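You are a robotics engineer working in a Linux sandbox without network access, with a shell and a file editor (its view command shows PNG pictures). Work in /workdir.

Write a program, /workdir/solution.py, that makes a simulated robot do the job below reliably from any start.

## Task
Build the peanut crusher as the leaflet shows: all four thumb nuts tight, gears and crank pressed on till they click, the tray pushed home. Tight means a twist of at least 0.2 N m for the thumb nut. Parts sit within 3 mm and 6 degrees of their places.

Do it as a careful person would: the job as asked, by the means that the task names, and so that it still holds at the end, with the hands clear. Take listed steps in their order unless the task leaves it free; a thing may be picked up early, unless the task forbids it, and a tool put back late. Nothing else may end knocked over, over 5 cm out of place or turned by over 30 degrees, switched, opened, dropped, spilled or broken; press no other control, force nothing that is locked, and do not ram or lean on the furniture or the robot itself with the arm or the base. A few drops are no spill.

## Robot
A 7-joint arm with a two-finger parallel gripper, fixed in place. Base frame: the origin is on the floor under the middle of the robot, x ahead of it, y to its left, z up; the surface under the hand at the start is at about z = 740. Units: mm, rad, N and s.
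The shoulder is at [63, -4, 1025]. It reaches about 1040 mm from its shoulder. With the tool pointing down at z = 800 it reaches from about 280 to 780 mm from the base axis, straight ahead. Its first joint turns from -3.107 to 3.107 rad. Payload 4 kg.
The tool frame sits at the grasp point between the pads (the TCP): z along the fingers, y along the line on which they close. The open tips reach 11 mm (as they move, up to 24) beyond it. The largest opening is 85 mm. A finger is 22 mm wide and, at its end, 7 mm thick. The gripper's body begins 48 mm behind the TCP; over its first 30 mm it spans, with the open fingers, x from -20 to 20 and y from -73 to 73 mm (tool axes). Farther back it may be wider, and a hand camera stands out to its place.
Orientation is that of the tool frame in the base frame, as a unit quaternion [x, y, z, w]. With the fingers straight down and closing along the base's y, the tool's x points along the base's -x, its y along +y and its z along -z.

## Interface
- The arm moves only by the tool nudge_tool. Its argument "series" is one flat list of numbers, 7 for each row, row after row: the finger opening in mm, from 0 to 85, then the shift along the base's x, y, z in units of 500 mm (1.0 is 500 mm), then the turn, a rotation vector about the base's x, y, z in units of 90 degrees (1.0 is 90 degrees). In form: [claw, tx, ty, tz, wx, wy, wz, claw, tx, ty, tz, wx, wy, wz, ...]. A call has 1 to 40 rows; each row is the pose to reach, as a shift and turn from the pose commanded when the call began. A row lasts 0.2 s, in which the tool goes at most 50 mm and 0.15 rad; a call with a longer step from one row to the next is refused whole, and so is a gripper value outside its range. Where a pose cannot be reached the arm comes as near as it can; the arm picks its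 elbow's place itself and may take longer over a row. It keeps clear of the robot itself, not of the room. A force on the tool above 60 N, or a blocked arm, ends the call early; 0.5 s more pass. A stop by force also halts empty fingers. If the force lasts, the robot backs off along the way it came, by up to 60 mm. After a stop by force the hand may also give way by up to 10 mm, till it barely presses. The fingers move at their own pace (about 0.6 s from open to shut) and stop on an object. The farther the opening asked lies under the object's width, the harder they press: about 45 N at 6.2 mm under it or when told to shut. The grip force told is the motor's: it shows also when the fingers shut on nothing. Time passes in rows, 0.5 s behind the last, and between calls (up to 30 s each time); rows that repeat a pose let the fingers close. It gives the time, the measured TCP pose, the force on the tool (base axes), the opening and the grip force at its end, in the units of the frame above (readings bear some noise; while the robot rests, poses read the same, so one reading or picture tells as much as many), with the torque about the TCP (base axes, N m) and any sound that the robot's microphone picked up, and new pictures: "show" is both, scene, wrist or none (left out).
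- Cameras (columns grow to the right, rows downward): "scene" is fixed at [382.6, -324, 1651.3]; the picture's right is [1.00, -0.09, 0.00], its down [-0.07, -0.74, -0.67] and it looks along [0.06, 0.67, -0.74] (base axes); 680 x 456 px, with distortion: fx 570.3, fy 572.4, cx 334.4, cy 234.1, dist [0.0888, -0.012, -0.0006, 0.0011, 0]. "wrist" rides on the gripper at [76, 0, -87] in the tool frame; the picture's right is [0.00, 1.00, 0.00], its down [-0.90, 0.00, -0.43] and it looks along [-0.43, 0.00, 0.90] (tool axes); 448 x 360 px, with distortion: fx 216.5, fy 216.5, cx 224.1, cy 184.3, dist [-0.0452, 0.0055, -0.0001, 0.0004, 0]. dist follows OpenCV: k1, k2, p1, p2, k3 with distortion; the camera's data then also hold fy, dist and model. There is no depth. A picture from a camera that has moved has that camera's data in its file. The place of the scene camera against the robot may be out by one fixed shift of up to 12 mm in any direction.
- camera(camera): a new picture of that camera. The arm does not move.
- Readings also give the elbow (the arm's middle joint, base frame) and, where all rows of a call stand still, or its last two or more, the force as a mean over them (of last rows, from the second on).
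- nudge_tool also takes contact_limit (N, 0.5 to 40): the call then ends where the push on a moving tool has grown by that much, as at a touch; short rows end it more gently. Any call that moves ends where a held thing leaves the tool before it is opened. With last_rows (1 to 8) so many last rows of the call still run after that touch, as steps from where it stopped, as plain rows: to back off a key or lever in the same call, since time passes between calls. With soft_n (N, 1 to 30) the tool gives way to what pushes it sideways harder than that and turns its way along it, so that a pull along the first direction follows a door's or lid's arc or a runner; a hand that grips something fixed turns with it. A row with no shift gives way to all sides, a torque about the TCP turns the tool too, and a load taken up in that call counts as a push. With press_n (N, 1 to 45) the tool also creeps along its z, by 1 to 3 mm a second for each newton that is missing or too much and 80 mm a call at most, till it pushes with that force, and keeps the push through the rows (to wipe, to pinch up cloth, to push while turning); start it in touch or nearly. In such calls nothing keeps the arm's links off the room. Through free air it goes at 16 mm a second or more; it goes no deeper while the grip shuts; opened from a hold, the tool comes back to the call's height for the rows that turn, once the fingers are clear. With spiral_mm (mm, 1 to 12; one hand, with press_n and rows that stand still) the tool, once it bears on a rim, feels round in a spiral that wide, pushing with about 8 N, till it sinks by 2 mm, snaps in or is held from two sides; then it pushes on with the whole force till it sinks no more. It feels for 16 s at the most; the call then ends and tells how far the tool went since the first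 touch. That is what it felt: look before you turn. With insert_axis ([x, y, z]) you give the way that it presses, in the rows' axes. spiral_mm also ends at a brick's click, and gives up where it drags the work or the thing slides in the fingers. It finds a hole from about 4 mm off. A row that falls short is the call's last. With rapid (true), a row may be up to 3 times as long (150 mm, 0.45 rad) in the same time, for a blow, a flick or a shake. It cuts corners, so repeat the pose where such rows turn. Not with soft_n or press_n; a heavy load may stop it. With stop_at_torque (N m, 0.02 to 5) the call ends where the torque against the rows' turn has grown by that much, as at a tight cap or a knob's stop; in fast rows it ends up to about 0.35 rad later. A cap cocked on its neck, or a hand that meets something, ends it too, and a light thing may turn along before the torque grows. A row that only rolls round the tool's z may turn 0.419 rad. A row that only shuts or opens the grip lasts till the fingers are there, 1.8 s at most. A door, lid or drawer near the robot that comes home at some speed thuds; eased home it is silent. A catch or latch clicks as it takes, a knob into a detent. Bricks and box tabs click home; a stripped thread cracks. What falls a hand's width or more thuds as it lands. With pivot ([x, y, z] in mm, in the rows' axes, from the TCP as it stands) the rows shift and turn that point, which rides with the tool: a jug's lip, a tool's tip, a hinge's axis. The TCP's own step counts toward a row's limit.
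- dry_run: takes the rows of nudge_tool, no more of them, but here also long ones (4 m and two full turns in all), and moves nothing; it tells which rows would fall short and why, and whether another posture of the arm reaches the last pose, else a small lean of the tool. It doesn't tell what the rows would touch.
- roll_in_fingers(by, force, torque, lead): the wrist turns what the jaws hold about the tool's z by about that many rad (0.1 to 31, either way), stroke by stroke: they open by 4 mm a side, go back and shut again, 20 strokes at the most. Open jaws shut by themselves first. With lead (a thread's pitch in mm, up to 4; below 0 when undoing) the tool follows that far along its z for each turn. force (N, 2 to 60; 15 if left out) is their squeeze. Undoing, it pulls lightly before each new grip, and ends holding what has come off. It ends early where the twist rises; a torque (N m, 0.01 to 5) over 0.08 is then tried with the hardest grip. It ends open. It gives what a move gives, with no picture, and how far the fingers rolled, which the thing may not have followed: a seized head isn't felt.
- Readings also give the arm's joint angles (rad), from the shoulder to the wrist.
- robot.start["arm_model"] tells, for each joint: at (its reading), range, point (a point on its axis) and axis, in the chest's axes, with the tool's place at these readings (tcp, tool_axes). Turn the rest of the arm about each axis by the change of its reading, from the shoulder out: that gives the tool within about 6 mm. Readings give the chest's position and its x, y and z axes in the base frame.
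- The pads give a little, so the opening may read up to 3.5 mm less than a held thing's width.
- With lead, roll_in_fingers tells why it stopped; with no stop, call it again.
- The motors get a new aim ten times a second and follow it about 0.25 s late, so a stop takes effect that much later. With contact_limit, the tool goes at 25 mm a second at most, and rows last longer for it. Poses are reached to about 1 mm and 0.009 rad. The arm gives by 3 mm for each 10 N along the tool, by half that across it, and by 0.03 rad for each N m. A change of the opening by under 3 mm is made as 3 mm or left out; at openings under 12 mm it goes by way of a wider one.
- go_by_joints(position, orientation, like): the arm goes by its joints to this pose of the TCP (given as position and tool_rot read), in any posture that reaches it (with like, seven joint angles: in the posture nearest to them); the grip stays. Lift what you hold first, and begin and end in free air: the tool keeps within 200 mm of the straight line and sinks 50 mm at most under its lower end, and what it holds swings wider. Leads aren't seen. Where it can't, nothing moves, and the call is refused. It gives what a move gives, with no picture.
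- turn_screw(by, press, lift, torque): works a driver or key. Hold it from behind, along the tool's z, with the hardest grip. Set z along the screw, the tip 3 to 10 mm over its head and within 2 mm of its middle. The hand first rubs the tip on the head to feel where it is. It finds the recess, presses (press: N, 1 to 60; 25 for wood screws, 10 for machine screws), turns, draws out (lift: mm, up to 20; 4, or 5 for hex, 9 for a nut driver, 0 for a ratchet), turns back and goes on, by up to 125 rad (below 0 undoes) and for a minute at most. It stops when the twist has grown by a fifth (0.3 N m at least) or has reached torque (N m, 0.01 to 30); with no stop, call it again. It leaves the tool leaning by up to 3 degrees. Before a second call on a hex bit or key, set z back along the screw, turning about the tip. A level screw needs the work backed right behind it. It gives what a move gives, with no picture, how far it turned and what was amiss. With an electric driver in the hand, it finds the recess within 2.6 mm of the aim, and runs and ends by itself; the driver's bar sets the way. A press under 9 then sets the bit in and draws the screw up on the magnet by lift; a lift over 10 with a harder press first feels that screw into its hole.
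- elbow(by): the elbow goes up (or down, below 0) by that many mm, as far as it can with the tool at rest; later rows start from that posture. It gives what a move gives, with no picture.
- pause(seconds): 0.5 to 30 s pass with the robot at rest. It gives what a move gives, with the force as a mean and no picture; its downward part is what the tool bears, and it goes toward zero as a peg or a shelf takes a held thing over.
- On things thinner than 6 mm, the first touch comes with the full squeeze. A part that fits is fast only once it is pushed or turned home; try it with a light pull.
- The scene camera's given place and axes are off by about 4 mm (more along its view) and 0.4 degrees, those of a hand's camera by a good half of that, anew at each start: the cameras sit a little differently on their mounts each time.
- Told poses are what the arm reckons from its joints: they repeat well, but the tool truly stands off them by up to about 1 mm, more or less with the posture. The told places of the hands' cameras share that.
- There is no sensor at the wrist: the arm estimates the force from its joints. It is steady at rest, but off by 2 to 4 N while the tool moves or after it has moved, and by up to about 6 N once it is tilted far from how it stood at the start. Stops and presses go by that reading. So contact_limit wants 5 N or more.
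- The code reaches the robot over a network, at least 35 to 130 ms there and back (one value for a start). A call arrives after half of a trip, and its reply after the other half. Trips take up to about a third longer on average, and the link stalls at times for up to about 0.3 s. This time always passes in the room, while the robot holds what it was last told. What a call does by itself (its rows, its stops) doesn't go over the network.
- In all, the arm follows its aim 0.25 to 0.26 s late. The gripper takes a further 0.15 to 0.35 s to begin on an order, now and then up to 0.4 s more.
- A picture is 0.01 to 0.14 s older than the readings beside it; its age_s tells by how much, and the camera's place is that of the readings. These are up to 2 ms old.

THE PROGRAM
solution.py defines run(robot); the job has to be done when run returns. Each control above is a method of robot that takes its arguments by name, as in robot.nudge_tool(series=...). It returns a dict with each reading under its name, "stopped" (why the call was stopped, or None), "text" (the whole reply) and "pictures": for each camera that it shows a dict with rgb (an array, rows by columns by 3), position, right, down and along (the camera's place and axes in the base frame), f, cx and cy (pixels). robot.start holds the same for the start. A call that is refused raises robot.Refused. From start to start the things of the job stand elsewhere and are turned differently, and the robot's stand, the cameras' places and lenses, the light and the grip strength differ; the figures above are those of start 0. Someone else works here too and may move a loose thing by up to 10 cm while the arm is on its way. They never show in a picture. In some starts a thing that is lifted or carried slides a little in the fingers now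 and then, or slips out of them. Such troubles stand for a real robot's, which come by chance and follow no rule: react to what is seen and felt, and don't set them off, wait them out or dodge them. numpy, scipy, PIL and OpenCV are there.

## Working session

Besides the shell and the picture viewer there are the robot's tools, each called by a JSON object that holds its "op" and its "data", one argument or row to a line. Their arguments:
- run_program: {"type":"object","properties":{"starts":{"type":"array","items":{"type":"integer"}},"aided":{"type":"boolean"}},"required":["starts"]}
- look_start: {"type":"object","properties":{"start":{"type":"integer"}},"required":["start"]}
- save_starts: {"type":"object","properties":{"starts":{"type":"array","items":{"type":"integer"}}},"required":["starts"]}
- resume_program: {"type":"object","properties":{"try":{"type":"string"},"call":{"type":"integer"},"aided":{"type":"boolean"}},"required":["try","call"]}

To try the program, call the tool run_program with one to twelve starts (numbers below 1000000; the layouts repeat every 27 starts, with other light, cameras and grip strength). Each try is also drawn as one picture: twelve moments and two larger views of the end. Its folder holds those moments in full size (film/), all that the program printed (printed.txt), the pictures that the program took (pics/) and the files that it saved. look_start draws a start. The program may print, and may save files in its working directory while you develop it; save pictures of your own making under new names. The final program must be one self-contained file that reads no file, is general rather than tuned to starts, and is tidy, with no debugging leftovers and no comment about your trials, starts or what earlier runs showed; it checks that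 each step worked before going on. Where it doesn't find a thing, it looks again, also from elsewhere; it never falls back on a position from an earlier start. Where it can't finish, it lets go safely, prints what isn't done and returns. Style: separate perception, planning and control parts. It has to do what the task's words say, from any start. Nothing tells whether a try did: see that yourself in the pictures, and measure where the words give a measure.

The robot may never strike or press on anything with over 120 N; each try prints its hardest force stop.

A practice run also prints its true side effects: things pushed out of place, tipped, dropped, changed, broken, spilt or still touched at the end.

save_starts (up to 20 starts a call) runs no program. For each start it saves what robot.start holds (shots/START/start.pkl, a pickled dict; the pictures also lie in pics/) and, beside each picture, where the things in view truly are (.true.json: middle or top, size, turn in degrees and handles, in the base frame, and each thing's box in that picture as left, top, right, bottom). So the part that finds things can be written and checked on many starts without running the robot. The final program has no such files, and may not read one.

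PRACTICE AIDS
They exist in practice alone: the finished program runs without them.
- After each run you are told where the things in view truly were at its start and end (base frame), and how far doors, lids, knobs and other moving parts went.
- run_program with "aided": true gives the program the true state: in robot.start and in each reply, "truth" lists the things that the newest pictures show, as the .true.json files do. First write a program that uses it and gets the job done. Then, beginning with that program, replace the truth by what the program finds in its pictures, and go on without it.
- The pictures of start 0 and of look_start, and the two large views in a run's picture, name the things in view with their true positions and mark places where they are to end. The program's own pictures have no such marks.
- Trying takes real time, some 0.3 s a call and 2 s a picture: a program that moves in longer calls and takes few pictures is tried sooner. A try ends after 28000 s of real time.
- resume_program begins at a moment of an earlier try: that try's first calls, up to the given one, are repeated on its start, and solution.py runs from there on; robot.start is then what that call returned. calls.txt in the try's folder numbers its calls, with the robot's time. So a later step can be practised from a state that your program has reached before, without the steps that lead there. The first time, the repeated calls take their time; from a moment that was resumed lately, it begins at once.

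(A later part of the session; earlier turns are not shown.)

View /tmp/v.png

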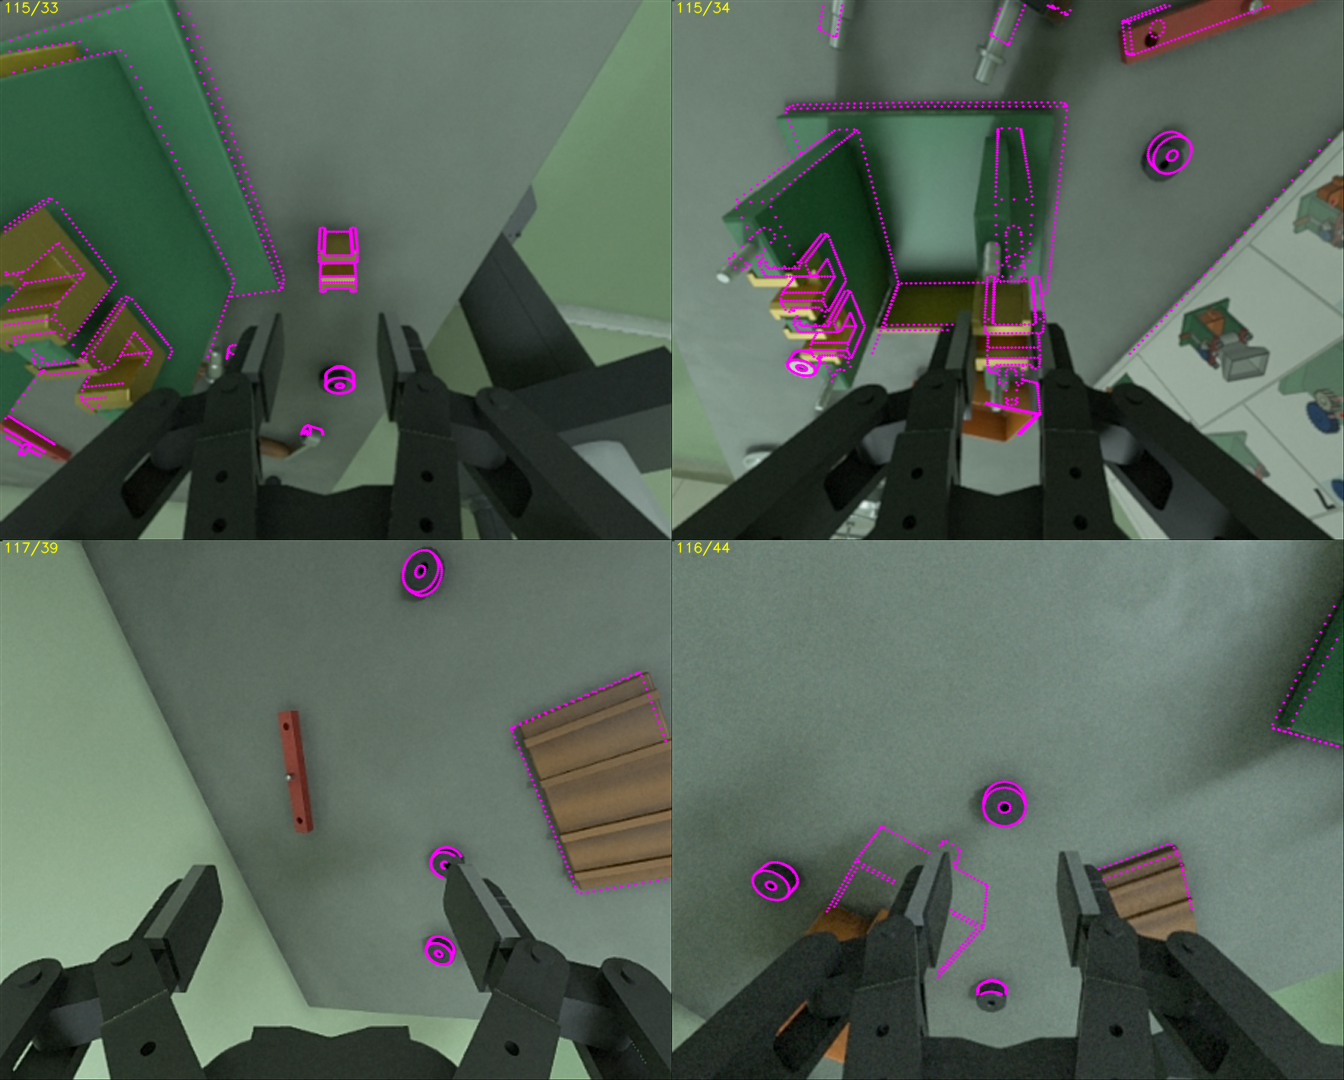

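```bash
cd /workdir && ls && wc -l src/*.py
```

```text
benches
build.py
dev
dump.py
dump2.py
pics
runs
shots
solution.py
src
start0
  231 src/a_geometry.py
  290 src/b_kit.py
  218 src/c_view.py
  210 src/d_find.py
  428 src/e_plan.py
   84 src/f_arm.py
  417 src/g_build.py
 1878 total
```

```bash
cd /workdir && cat src/a_geometry.py src/b_kit.py
```

```text
"""Builds the peanut crusher: blocks, rollers, bars, nuts, gears, crank, hopper and tray.

Lengths are in mm, angles in rad; a pose is a 4 x 4 matrix. The file has five parts: geometry,
the kit's models, perception, planning and control.
"""
from dataclasses import dataclass, replace
from functools import cached_property, lru_cache
from itertools import chain, product

import cv2
import numpy as np
from numpy.linalg import inv, norm
from scipy.ndimage import distance_transform_edt, maximum_filter
from scipy.spatial import ConvexHull
from scipy.spatial.transform import Rotation

# ======================================================================================
# Geometry
# ======================================================================================

TABLE = 740.0
X, Y, Z = np.eye(3)
SAME = np.eye(4)
DEG = np.pi / 180


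def unit(v):
    return np.asarray(v, float) / np.maximum(norm(v, axis=-1, keepdims=True), 1e-9)


def wrap(angle):
    return (angle + np.pi) % (2 * np.pi) - np.pi


def heading(v):
    return np.arctan2(v[1], v[0])


def rigid(rotation=np.eye(3), position=(0, 0, 0)):
    pose = np.eye(4)
    pose[:3, :3], pose[:3, 3] = rotation, position
    return pose


def shift(v):
    return rigid(position=v)


def turn(vector, centre=np.zeros(3)):
    """The turn by a rotation vector about a point."""
    rotation = cv2.Rodrigues(np.asarray(vector, float))[0]
    return rigid(rotation, centre - rotation @ centre)


def turn_between(a, b):
    """The rotation vector that takes the axes of pose a to those of pose b."""
    return Rotation.from_matrix(b[:3, :3] @ a[:3, :3].T).as_rotvec()


def align(a, b, centre=np.zeros(3)):
    """The least turn that takes direction a to direction b."""
    axis = np.cross(a, b)
    square = axis if norm(axis) > 1e-6 else np.cross(a, Y if abs(a[0]) > 0.9 else X)
    return turn(unit(square) * np.arctan2(norm(axis), np.dot(a, b)), centre)


def facing(z, y, position):
    """The pose with these z and y axes."""
    z = unit(z)
    x = unit(np.cross(y, z))
    return rigid(np.column_stack([x, np.cross(z, x), z]), position)


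def blend(a, b, share):
    pose = turn(turn_between(a, b) * share) @ a
    pose[:3, 3] = a[:3, 3] + (b[:3, 3] - a[:3, 3]) * share
    return pose


def apply(pose, points):
    return np.asarray(points) @ pose[:3, :3].T + pose[:3, 3]


def near(a, b, distance, angle):
    return norm(a[:3, 3] - b[:3, 3]) < distance and norm(turn_between(a, b)) < angle


def level(pose):
    """The pose as it would be if it stood flat on the table."""
    return shift((*pose[:2, 3], TABLE)) @ turn(Z * heading(pose[:, 0]))


def spins(axis, count):
    return [turn(axis * 2 * np.pi * k / count) for k in range(count)]


def grid(radius, step):
    """Level offsets that fill a disc."""
    line = np.arange(-int(radius / step), int(radius / step) + 1) * step
    offsets = np.array([(x, y, 0.0) for x in line for y in line])
    return offsets[norm(offsets, axis=1) <= radius + 1e-6]


@dataclass
class Solid:
    """A convex piece: its corners, its straight or round edges, and a cylinder's barrel."""
    corners: np.ndarray
    colour: str = ''
    lines: tuple = ()
    rings: tuple = ()
    barrel: tuple = None

    def placed(self, pose):
        """The solid in another pose, with its straight edges only."""
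        return Solid(apply(pose, self.corners), self.colour, [tuple(apply(pose, line)) for line in self.lines])


def taper(low, high, z, colour=''):
    """The solid between two level rectangles (x0, x1, y0, y1) at the heights z."""
    corners = np.array([(r[i], r[j], h) for r, h in zip((low, high), z)
                        for j in (2, 3) for i in (0, 1)], float)
    lines = [(corners[k], corners[k + bit]) for k in range(8) for bit in (1, 2, 4) if not k & bit]
    return Solid(corners, colour, lines)


def box(x, y, z, colour=''):
    return taper((*x, *y), (*x, *y), z, colour)


def ring(centre, axis, radius, count):
    """Points on a circle about one of the axes X, Y, Z, and the circle's direction at each."""
    u, v = np.roll(axis, 1), np.roll(axis, 2)
    angles = np.arange(count)[:, None] * 2 * np.pi / count
    outward = np.cos(angles) * u + np.sin(angles) * v
    return np.asarray(centre) + radius * outward, np.cross(axis, outward)


def cylinder(axis, radius, span, colour='', through=(0, 0, 0), sharp=True):
    ends = [np.asarray(through) + axis * s for s in span]
    corners = np.vstack([ring(end, axis, radius, 16)[0] for end in ends])
    rings = [(end, axis, radius) for end in ends] if sharp else ()
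    return Solid(corners, colour, (), rings, (*ends, radius))


class Shape:
    """A union of convex solids; holes are given as rings (centre, axis, radius)."""

    def __init__(self, solids, holes=(), step=2.0):
        self.solids, self.holes, self.step = solids, holes, step
        self.hulls = [ConvexHull(solid.corners) for solid in solids]
        planes = [np.unique(hull.equations.round(5), axis=0) for hull in self.hulls]
        self.planes = np.vstack(planes)
        self.firsts = np.cumsum([0] + [len(p) for p in planes[:-1]])
        self.corners = np.vstack([solid.corners for solid in solids])
        self.centre, self.half = (self.corners.min(0) + self.corners.max(0)) / 2, np.ptp(self.corners, axis=0) / 2
        self.radius = norm(self.corners - self.centre, axis=1).max()

    def distance(self, points):
        """How far points lie outside; somewhat too little near corners."""
        heights = points @ self.planes[:, :3].T + self.planes[:, 3]
        return np.maximum.reduceat(heights, self.firsts, axis=1).min(axis=1)

    def boxes(self, points, margin):
        """Which points lie in the shape's bounding box, widened by the margin."""
        return (abs(points - self.centre) < self.half + margin).all(axis=-1)

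    def hides(self, points, eye):
        """Which points the shape hides from the eye."""
        sight = eye - points
        nearest = np.clip(((self.centre - points) * sight).sum(1) / (sight ** 2).sum(1), 0, 1)
        hidden = norm(points + nearest[:, None] * sight - self.centre, axis=1) < self.radius
        if hidden.any():
            slopes = sight[hidden] @ self.planes[:, :3].T + 1e-9
            crossings = -(points[hidden] @ self.planes[:, :3].T + self.planes[:, 3] + 0.1) / slopes
            enter = np.maximum.reduceat(np.where(slopes < 0, crossings, 0), self.firsts, axis=1)
            leave = np.minimum.reduceat(np.where(slopes > 0, crossings, 1), self.firsts, axis=1)
            hidden[hidden] = (enter < leave).any(axis=1)
        return hidden

    @cached_property
    def skin(self):
        """Points all over the surface, and the colour at each."""
        spacing, points, colours = 2 * self.step, [], []
        for solid, hull in zip(self.solids, self.hulls):
            patches = [solid.corners]
            for triangle in solid.corners[hull.simplices]:
                n = int(np.ptp(triangle, axis=0).max() / spacing * 1.5) + 1
                i, j = np.tril_indices(n + 1)
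                patches.append(np.column_stack([n - i, i - j, j]) @ triangle / n)
            patch = np.vstack(patches)
            kept = np.unique(np.round(patch / spacing), axis=0, return_index=True)[1]
            points.append(patch[np.union1d(kept, range(len(solid.corners)))])
            colours += [solid.colour] * len(points[-1])
        return np.vstack(points), np.array(colours)

    @cached_property
    def creases(self):
        """Points on the sharp edges, and the edges' directions there."""
        def circle(centre, axis, radius):
            return ring(centre, axis, radius, max(8, int(2 * np.pi * radius / self.step)))

        pieces = [circle(*r) for solid in self.solids for r in solid.rings]
        for a, b in (line for solid in self.solids for line in solid.lines):
            n = max(1, int(norm(b - a) / self.step))
            shares = (np.arange(n)[:, None] + 0.5) / n
            pieces.append((a + shares * (b - a), np.tile(unit(b - a), (n, 1))))
        points, along = (np.vstack(part) for part in zip(*pieces))
        u = unit(np.cross(along, (0.3, 0.5, 0.8)))
        v = np.cross(along, u)
        buried = np.mean([self.distance(points + 0.4 * (np.cos(a) * u + np.sin(a) * v)) < 0
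                          for a in np.arange(36) * 10 * DEG], axis=0)
        sharp = (abs(buried - 0.5) > 0.06) & (buried < 0.9)
        once = np.unique(points[sharp].round(1), axis=0, return_index=True)[1]
        pieces = [(points[sharp][once], along[sharp][once])] + [circle(*h) for h in self.holes]
        return tuple(np.vstack(part) for part in zip(*pieces))

    def outline(self, eye):
        """The sharp edges and the flanks of the round pieces that show from the eye."""
        pieces = [self.creases]
        for a, b, radius in (solid.barrel for solid in self.solids if solid.barrel):
            axis, n = unit(b - a), max(1, int(norm(b - a) / self.step))
            toward = eye - a - axis * np.dot(eye - a, axis)
            lean = min(radius / max(norm(toward), 1e-6), 1.0)
            middle = a + (np.arange(n)[:, None] + 0.5) / n * (b - a) + radius * lean * unit(toward)
            aside = radius * np.sqrt(1 - lean ** 2) * np.cross(axis, unit(toward))
            pieces += [(middle + side * aside, np.tile(axis, (n, 1))) for side in (1, -1)]
        points, along = (np.vstack(part) for part in zip(*pieces))
        shown = ~self.hides(points, eye)
        return points[shown], along[shown]


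# ======================================================================================
# The hand and the kit
# ======================================================================================
# The frame's axes: x toward the gears, y toward the yellow stop, z up from the table.

SIDES = (1, -1)
QUARTERS = list(product(SIDES, SIDES))
WALL_X, STUD_Y, SHAFT_Y, SHAFT_Z = 50.5, 48.0, 18.7, 101.0


def span(side, near, far):
    return side * near, side * far


def tip_reach(opening):
    """How far the fingertips stand beyond the TCP."""
    return np.sqrt(57.5 ** 2 - (opening / 2 - 5.5) ** 2) - 33


WRIST = Shape([cylinder(Z, 39, (-250, -85)), cylinder(Z, 47, (-350, -250)),
               box((-55, -32), (-20, 20), (-120, -83)), box((62, 98), (-15, 15), (-145, -84)),
               box((38, 78), (-48, 48), (-168, -145))], step=6)


@lru_cache(None)
def hand_shape(opening):
    """The gripper in the tool's axes; the camera and the arm's end behind it are WRIST."""
    tip, gap = tip_reach(opening), opening / 2
    solids = [box((-20, 20), (-38, 38), (-100, -48))]
    for s in SIDES:
        solids += [box((-11, 11), span(s, gap, gap + 6.7), (tip - 37.5, tip)),
                   taper((-8, 8, *span(s, gap, gap + 14)), (-8, 8, *span(s, gap, gap + 10)),
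                         (tip - 20, tip - 5)),
                   box((-9, 9), span(s, gap, gap + 15), (tip - 42, tip - 20)),
                   box((-14, 14), span(s, gap, gap + 28), (tip - 55, tip - 40)),
                   taper((-20, 20, *span(s, 6, 62 + gap / 4)), (-20, 20, *span(s, gap, gap + 30)),
                         (-90, tip - 48))]
    return Shape(solids, step=3)


def frame_shape():
    solids = [box((-85, 85), (-75, 75), (0, 12), 'green'),
              box((-43, 43), (62.7, 68.5), (12, 60), 'yellow')]
    for s in SIDES:
        wall = span(s, 43.5, 57.5)
        solids += [box(wall, (-62.5, 62.5), (12, 88), 'green')]
        solids += [box(wall, y, (88, 111.3), 'green') for y in ((-62.5, -31.4), (-6, 6), (31.4, 62.5))]
    solids += [cylinder(Z, 3, (111.3, 131), through=(s * WALL_X, t * STUD_Y, 0)) for s, t in QUARTERS]
    return Shape(solids, step=4)


def block_shape():
    solids = [box((-10.5, 10.5), (-12.15, 12.15), (0, 8), 'brass')]
    for s in SIDES:
        cheek = (-10.5, 10.5, *span(s, 5.55, 12.15))
        solids += [taper(cheek, cheek, (8, 20.4), 'brass'),
                   taper(cheek, (-10.5, 10.5, *span(s, 7.5, 12.15)), (20.4, 24), 'brass')]
    solids += [box(span(s, 7.7, 10.5), span(t, 12.15, 15), (0, 24), 'brass') for s, t in QUARTERS]
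    return Shape(solids, step=1.5)


def roller_shape(colour, crank_end):
    solids = [cylinder(X, 17.5, (-38, 38), colour), cylinder(X, 5, (-61, -38)),
              cylinder(X, 5, (38, 62.5)), cylinder(X, 8, (62.5, 65)), cylinder(X, 5, (65, 77))]
    return Shape(solids + [cylinder(X, 3.9, (77, 94))] * crank_end)


def bar_shape():
    holes = [((0, s * STUD_Y, z), Z, 3.75) for s in SIDES for z in (0, 12)]
    return Shape([box((-8, 8), (-62, 62), (0, 12), 'red'), cylinder(Z, 3, (12, 21.5))], holes)


def nut_shape():
    solids = [cylinder(Z, 12.1, (5, 15), 'black'), cylinder(Z, 7, (0, 5), 'black')]
    return Shape(solids, [((0, 0, z), Z, 3.35) for z in (0, 15)], step=1.2)


def gear_shape(radius, colour):
    bore = [((0, 0, z), Z, 5.25) for z in (-6, 6)]
    return Shape([cylinder(Z, radius, (-6, 6), colour)], bore, step=1.5)


def crank_shape():
    solids = [cylinder(X, 10, (0, 16)), box((0, 5), (6, 66), (-8, 8)),
              cylinder(X, 9.5, (14, 47), 'wood', (0, 57, 0), sharp=False),
              cylinder(X, 6, (5, 52), 'wood', (0, 57, 0), sharp=False)]
    return Shape(solids, [((x, 0, 0), X, 4.2) for x in (0, 16)], step=1.5)


def walls(low, high, z, thickness, colour=''):
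    """Four walls between two rectangles, each given by its outer half sizes."""
    def long_wall(s, a, b):
        return (-a, a, *span(s, b - thickness, b))

    def short_wall(s, a, b):
        return (*span(s, a - thickness, a), -b, b)

    return [taper(wall(s, *low), wall(s, *high), z, colour)
            for s in SIDES for wall in (long_wall, short_wall)]


def hopper_shape():
    throat, rim = (38.7, 17.2), (62.2, 48.2)
    solids = walls(throat, throat, (0, 14), 3.2) + walls(throat, rim, (14, 61.4), 3.2)
    solids += walls(rim, rim, (61.4, 81), 3.2) + [box(span(s, 38.7, 61), (-12, 12), (0, 4)) for s in SIDES]
    return Shape(solids, step=3)


def tray_shape():
    solids = [box((-41, 41), (-57.5, 57.5), (0, 2.5), 'orange'),
              box((-5.75, 5.75), (-84, -57.5), (20, 36), 'orange')]
    return Shape(solids + walls((41, 57.5), (41, 57.5), (0, 40), 2.3, 'orange'), step=3)


LEAFLET = Shape([taper((-208, 208, 0, 140), (-208, 208, 124, 140), (0, 279)),
                 Solid(taper((-200, 200, 1, 3), (-200, 200, 6, 8), (4, 15)).corners, 'white')], step=8)
ROLLER_REST = Shape([box((-36, 36), (-65, 65), (0, 12), 'wood')], step=4)
ON_REST = TABLE + 7.5


@dataclass(eq=False)
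class Pinch:
    """A place to grip, in the part's axes: its middle, the line of closing and the width."""
    centre: tuple
    axis: np.ndarray
    width: float

    def holds(self, approach, depth, leans=(0,)):
        """Holds whose fingers point along approach, leaning about the line of closing."""
        for lean, side in product(np.multiply(leans, DEG), SIDES):
            z = turn(self.axis * lean)[:3, :3] @ approach
            aside = np.clip(8 * lean, -6, 6)
            beyond = (depth - (11 - abs(aside)) * abs(np.sin(lean))) / np.cos(lean) - tip_reach(self.width)
            position = self.centre + z * beyond + np.cross(self.axis, z) * aside
            yield Hold(facing(z, side * self.axis, position), self.width)


@dataclass(eq=False)
class Hold:
    """The tool's pose in the part's axes, and the width between the pads."""
    tool: np.ndarray
    width: float


@dataclass(eq=False)
class Kind:
    name: str
    shape: Shape
    colour: str         # by which it is noticed, if it has one
    ups: list           # its own directions that can point up at rest; first, as it is laid out
    twins: list         # turns about its origin that leave it the same
    pinches: list       # where it can be gripped to move it about
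    holds: list = ()    # the holds in which it can be fitted, the best first
    seats: list = ()    # its places, in the frame's axes
    rolls: list = ()    # further turns that it may have at its place
    way_in: np.ndarray = None    # the last stretch to its place, in the frame's axes
    depth: float = 0    # the part of that stretch in which it is guided
    good_ups: int = 1   # how many of the ups it can be fitted from


def round_pinches(axis, centre, width):
    across = np.roll(axis, 1)
    return [Pinch(centre, spin[:3, :3] @ across, width) for spin in spins(axis, 24)[:12]]


def roller_kind(name, colour, y):
    pinches = round_pinches(X, (2, 0, 0), 35)
    holds = [*pinches[0].holds(-Z, 7), *pinches[0].holds(-Z, 4.5)]
    return Kind(name, roller_shape(colour, y < 0), colour, [Z], spins(X, 36), pinches, holds,
                [shift((0, y, SHAFT_Z))], way_in=-30 * Z, depth=16)


def gear_kind(name, radius, width, colour, y, depth):
    pinches = round_pinches(Z, (0, 0, 0), width)
    twins = [spin @ flip for spin in spins(Z, 24) for flip in spins(X, 2)]
    return Kind(name, gear_shape(radius, colour), colour, [Z, X], twins, pinches,
                list(pinches[0].holds(-Z, 4))[:1], [shift((72.5, y, SHAFT_Z)) @ turn(Y * np.pi / 2)],
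                way_in=-(depth + 14) * X, depth=depth)


HALF_TURNS = spins(Z, 2)
FRAME = Kind('frame', frame_shape(), 'green', [Z], [SAME],
             [Pinch((s * WALL_X, 0, 92), X, 14) for s in SIDES])
BLOCK = Kind('bearing block', block_shape(), 'brass', [Z, Y, X, -Z], HALF_TURNS,
             [Pinch((0, 0, 12), X, 21), Pinch((0, 0, 12), Y, 30), Pinch((0, 0, 12), Z, 24)],
             list(Pinch((0, 0, 12), X, 21).holds(-Z, 8, (0, 15, -15))),
             [shift((s * WALL_X, t * SHAFT_Y, 88)) for s, t in QUARTERS], way_in=-35 * Z, depth=23.3)
SILVER = roller_kind('long silver roller', '', -SHAFT_Y)
BLACK = roller_kind('short black roller', 'black', SHAFT_Y)
BAR = Kind('clamp bar', bar_shape(), 'red', [Z, X], HALF_TURNS,
           [Pinch((0, y, 6), X, 16) for y in (0, 25, -25)] + [Pinch((0, y, 6), Z, 12) for y in (16, -16)],
           list(Pinch((0, 0, 8), X, 16).holds(-Z, 2.2)),
           [shift((s * WALL_X, 0, 112)) for s in SIDES], way_in=-31 * Z, depth=19)
NUT = Kind('thumb nut', nut_shape(), 'black', [Z, -Z, X], spins(Z, 24), round_pinches(Z, (0, 0, 10), 24.4),
           list(Pinch((0, 0, 10), X, 24.4).holds(-Z, 6))[:1],
           [shift((s * WALL_X, t * STUD_Y, 124)) for s, t in QUARTERS], way_in=-19 * Z, depth=7)
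WHITE = gear_kind('small white gear', 14.8, 28.5, 'white', -SHAFT_Y, 27.5)
BLUE = gear_kind('large blue gear', 22.0, 42.0, 'blue', SHAFT_Y, 10.5)
CRANK = Kind('crank', crank_shape(), 'wood', [Z, -Z, X], [SAME],
             [Pinch((17, 0, 0), Y, 20), Pinch((2.5, 30, 0), X, 5), Pinch((28, 57, 0), Y, 19)],
             [hold for z in (Z, -Z) for hold in Pinch((17, 0, 0), Y, 20).holds(z, 6)],
             [shift((80, -SHAFT_Y, SHAFT_Z))], spins(X, 24), way_in=-28 * X, depth=14, good_ups=2)
HOPPER = Kind('hopper', hopper_shape(), '', [Z, unit((0, 61.4, -36)), Y, X, -Z], HALF_TURNS,
              [Pinch((x, s * 46.6, 73), Y, 3.2) for s in SIDES for x in (0, 30, -30)]
              + [Pinch((s * 60.6, y, 73), X, 3.2) for s in SIDES for y in (0, 22, -22)],
              list(Pinch((0, 46.6, 73), Y, 3.2).holds(-Z, 8, (0, 15, -15))),
              [shift((0, 0, 124))], way_in=-28 * Z, depth=9.5)
TRAY = Kind('catch tray', tray_shape(), 'orange', [Z, X, -Z], [SAME],
            [Pinch((0, -73, 28), X, 11.5), Pinch((0, 56.3, 28), Y, 2.3)]
            + [Pinch((s * 39.8, y, 28), X, 2.3) for s in SIDES for y in (0, 30, -30)],
            list(Pinch((0, -75, 28), X, 11.5).holds(-Z, 10, (25, 35, 45))),
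            [shift((0, 5.2, 12))], way_in=145 * Y - 8 * Z, depth=125)
STEPS = [BLOCK, BLACK, SILVER, BAR, NUT, WHITE, BLUE, CRANK, HOPPER, TRAY]
ROLLERS, PRESSED = (BLACK, SILVER), (WHITE, BLUE, CRANK)


@dataclass(eq=False)
class Thing:
    """Something on the table; once it has a seat, it is part of the crusher."""
    shape: Shape
    pose: np.ndarray
    kind: Kind = None
    seat: np.ndarray = None

    @property
    def centre(self):
        return apply(self.pose, self.shape.centre)

    @property
    def skin(self):
        return apply(self.pose, self.shape.skin[0])

    @property
    def loose(self):
        return self.kind in STEPS and self.seat is None


class Bench:
    """What stands where on the table."""

    def __init__(self, centre):
        self.centre, self.things, self.frame = centre, [], None
        self.top = self.fence = None

    def others(self, *things):
        return [thing for thing in self.things if thing not in things]

    def of_kind(self, kind):
        return [thing for thing in self.things if thing.kind is kind]

    @property
    def crusher(self):
        """The shape of the frame with what is fitted to it."""
        fitted = [solid.placed(thing.seat) for thing in self.things if thing.seat is not None
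                  for solid in thing.shape.solids]
        return Shape(FRAME.shape.solids + fitted, step=4)

    def place_frame(self, pose):
        self.frame.pose = pose
        for thing in self.things:
            if thing.seat is not None:
                thing.pose = pose @ thing.seat

    def mark_out(self):
        """Takes the area round all things as table top; it, and the floor before it, are free of walls."""
        corners = np.vstack([apply(thing.pose, thing.shape.corners)[:, :2] for thing in self.things])
        self.top = ConvexHull(corners).equations
        beside = apply(turn(-75 * DEG * Z), 550 * unit(self.centre * (1, 1, 0)))[:2]
        self.fence = ConvexHull(np.vstack([corners, (0, 0), beside])).equations - (0, 0, 100)

    def floor(self, kind, spot):
        """How high a part's lowest point lies at a spot: on the table, the frame's base or the rollers' rest."""
        for thing in self.things:
            if thing.shape in (FRAME.shape, ROLLER_REST):
                if thing.shape.distance(apply(inv(thing.pose), [(*spot[:2], TABLE + 6)]))[0] < 0:
                    return ON_REST if thing.shape is ROLLER_REST and kind in ROLLERS else TABLE + 12
        return TABLE


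def within(outline, points):
    return (points[..., :2] @ outline[:, :2].T + outline[:, 2]).max(axis=-1) < 0


def resting(shape, turned, spot, floor=TABLE):
    """The pose in which the shape, turned so, lies on the floor with its middle over the spot."""
    rotation = turned[:3, :3]
    middle, lowest = rotation @ shape.centre, (shape.corners @ rotation[2]).min()
    return rigid(rotation, (spot[0] - middle[0], spot[1] - middle[1], floor - lowest))
```

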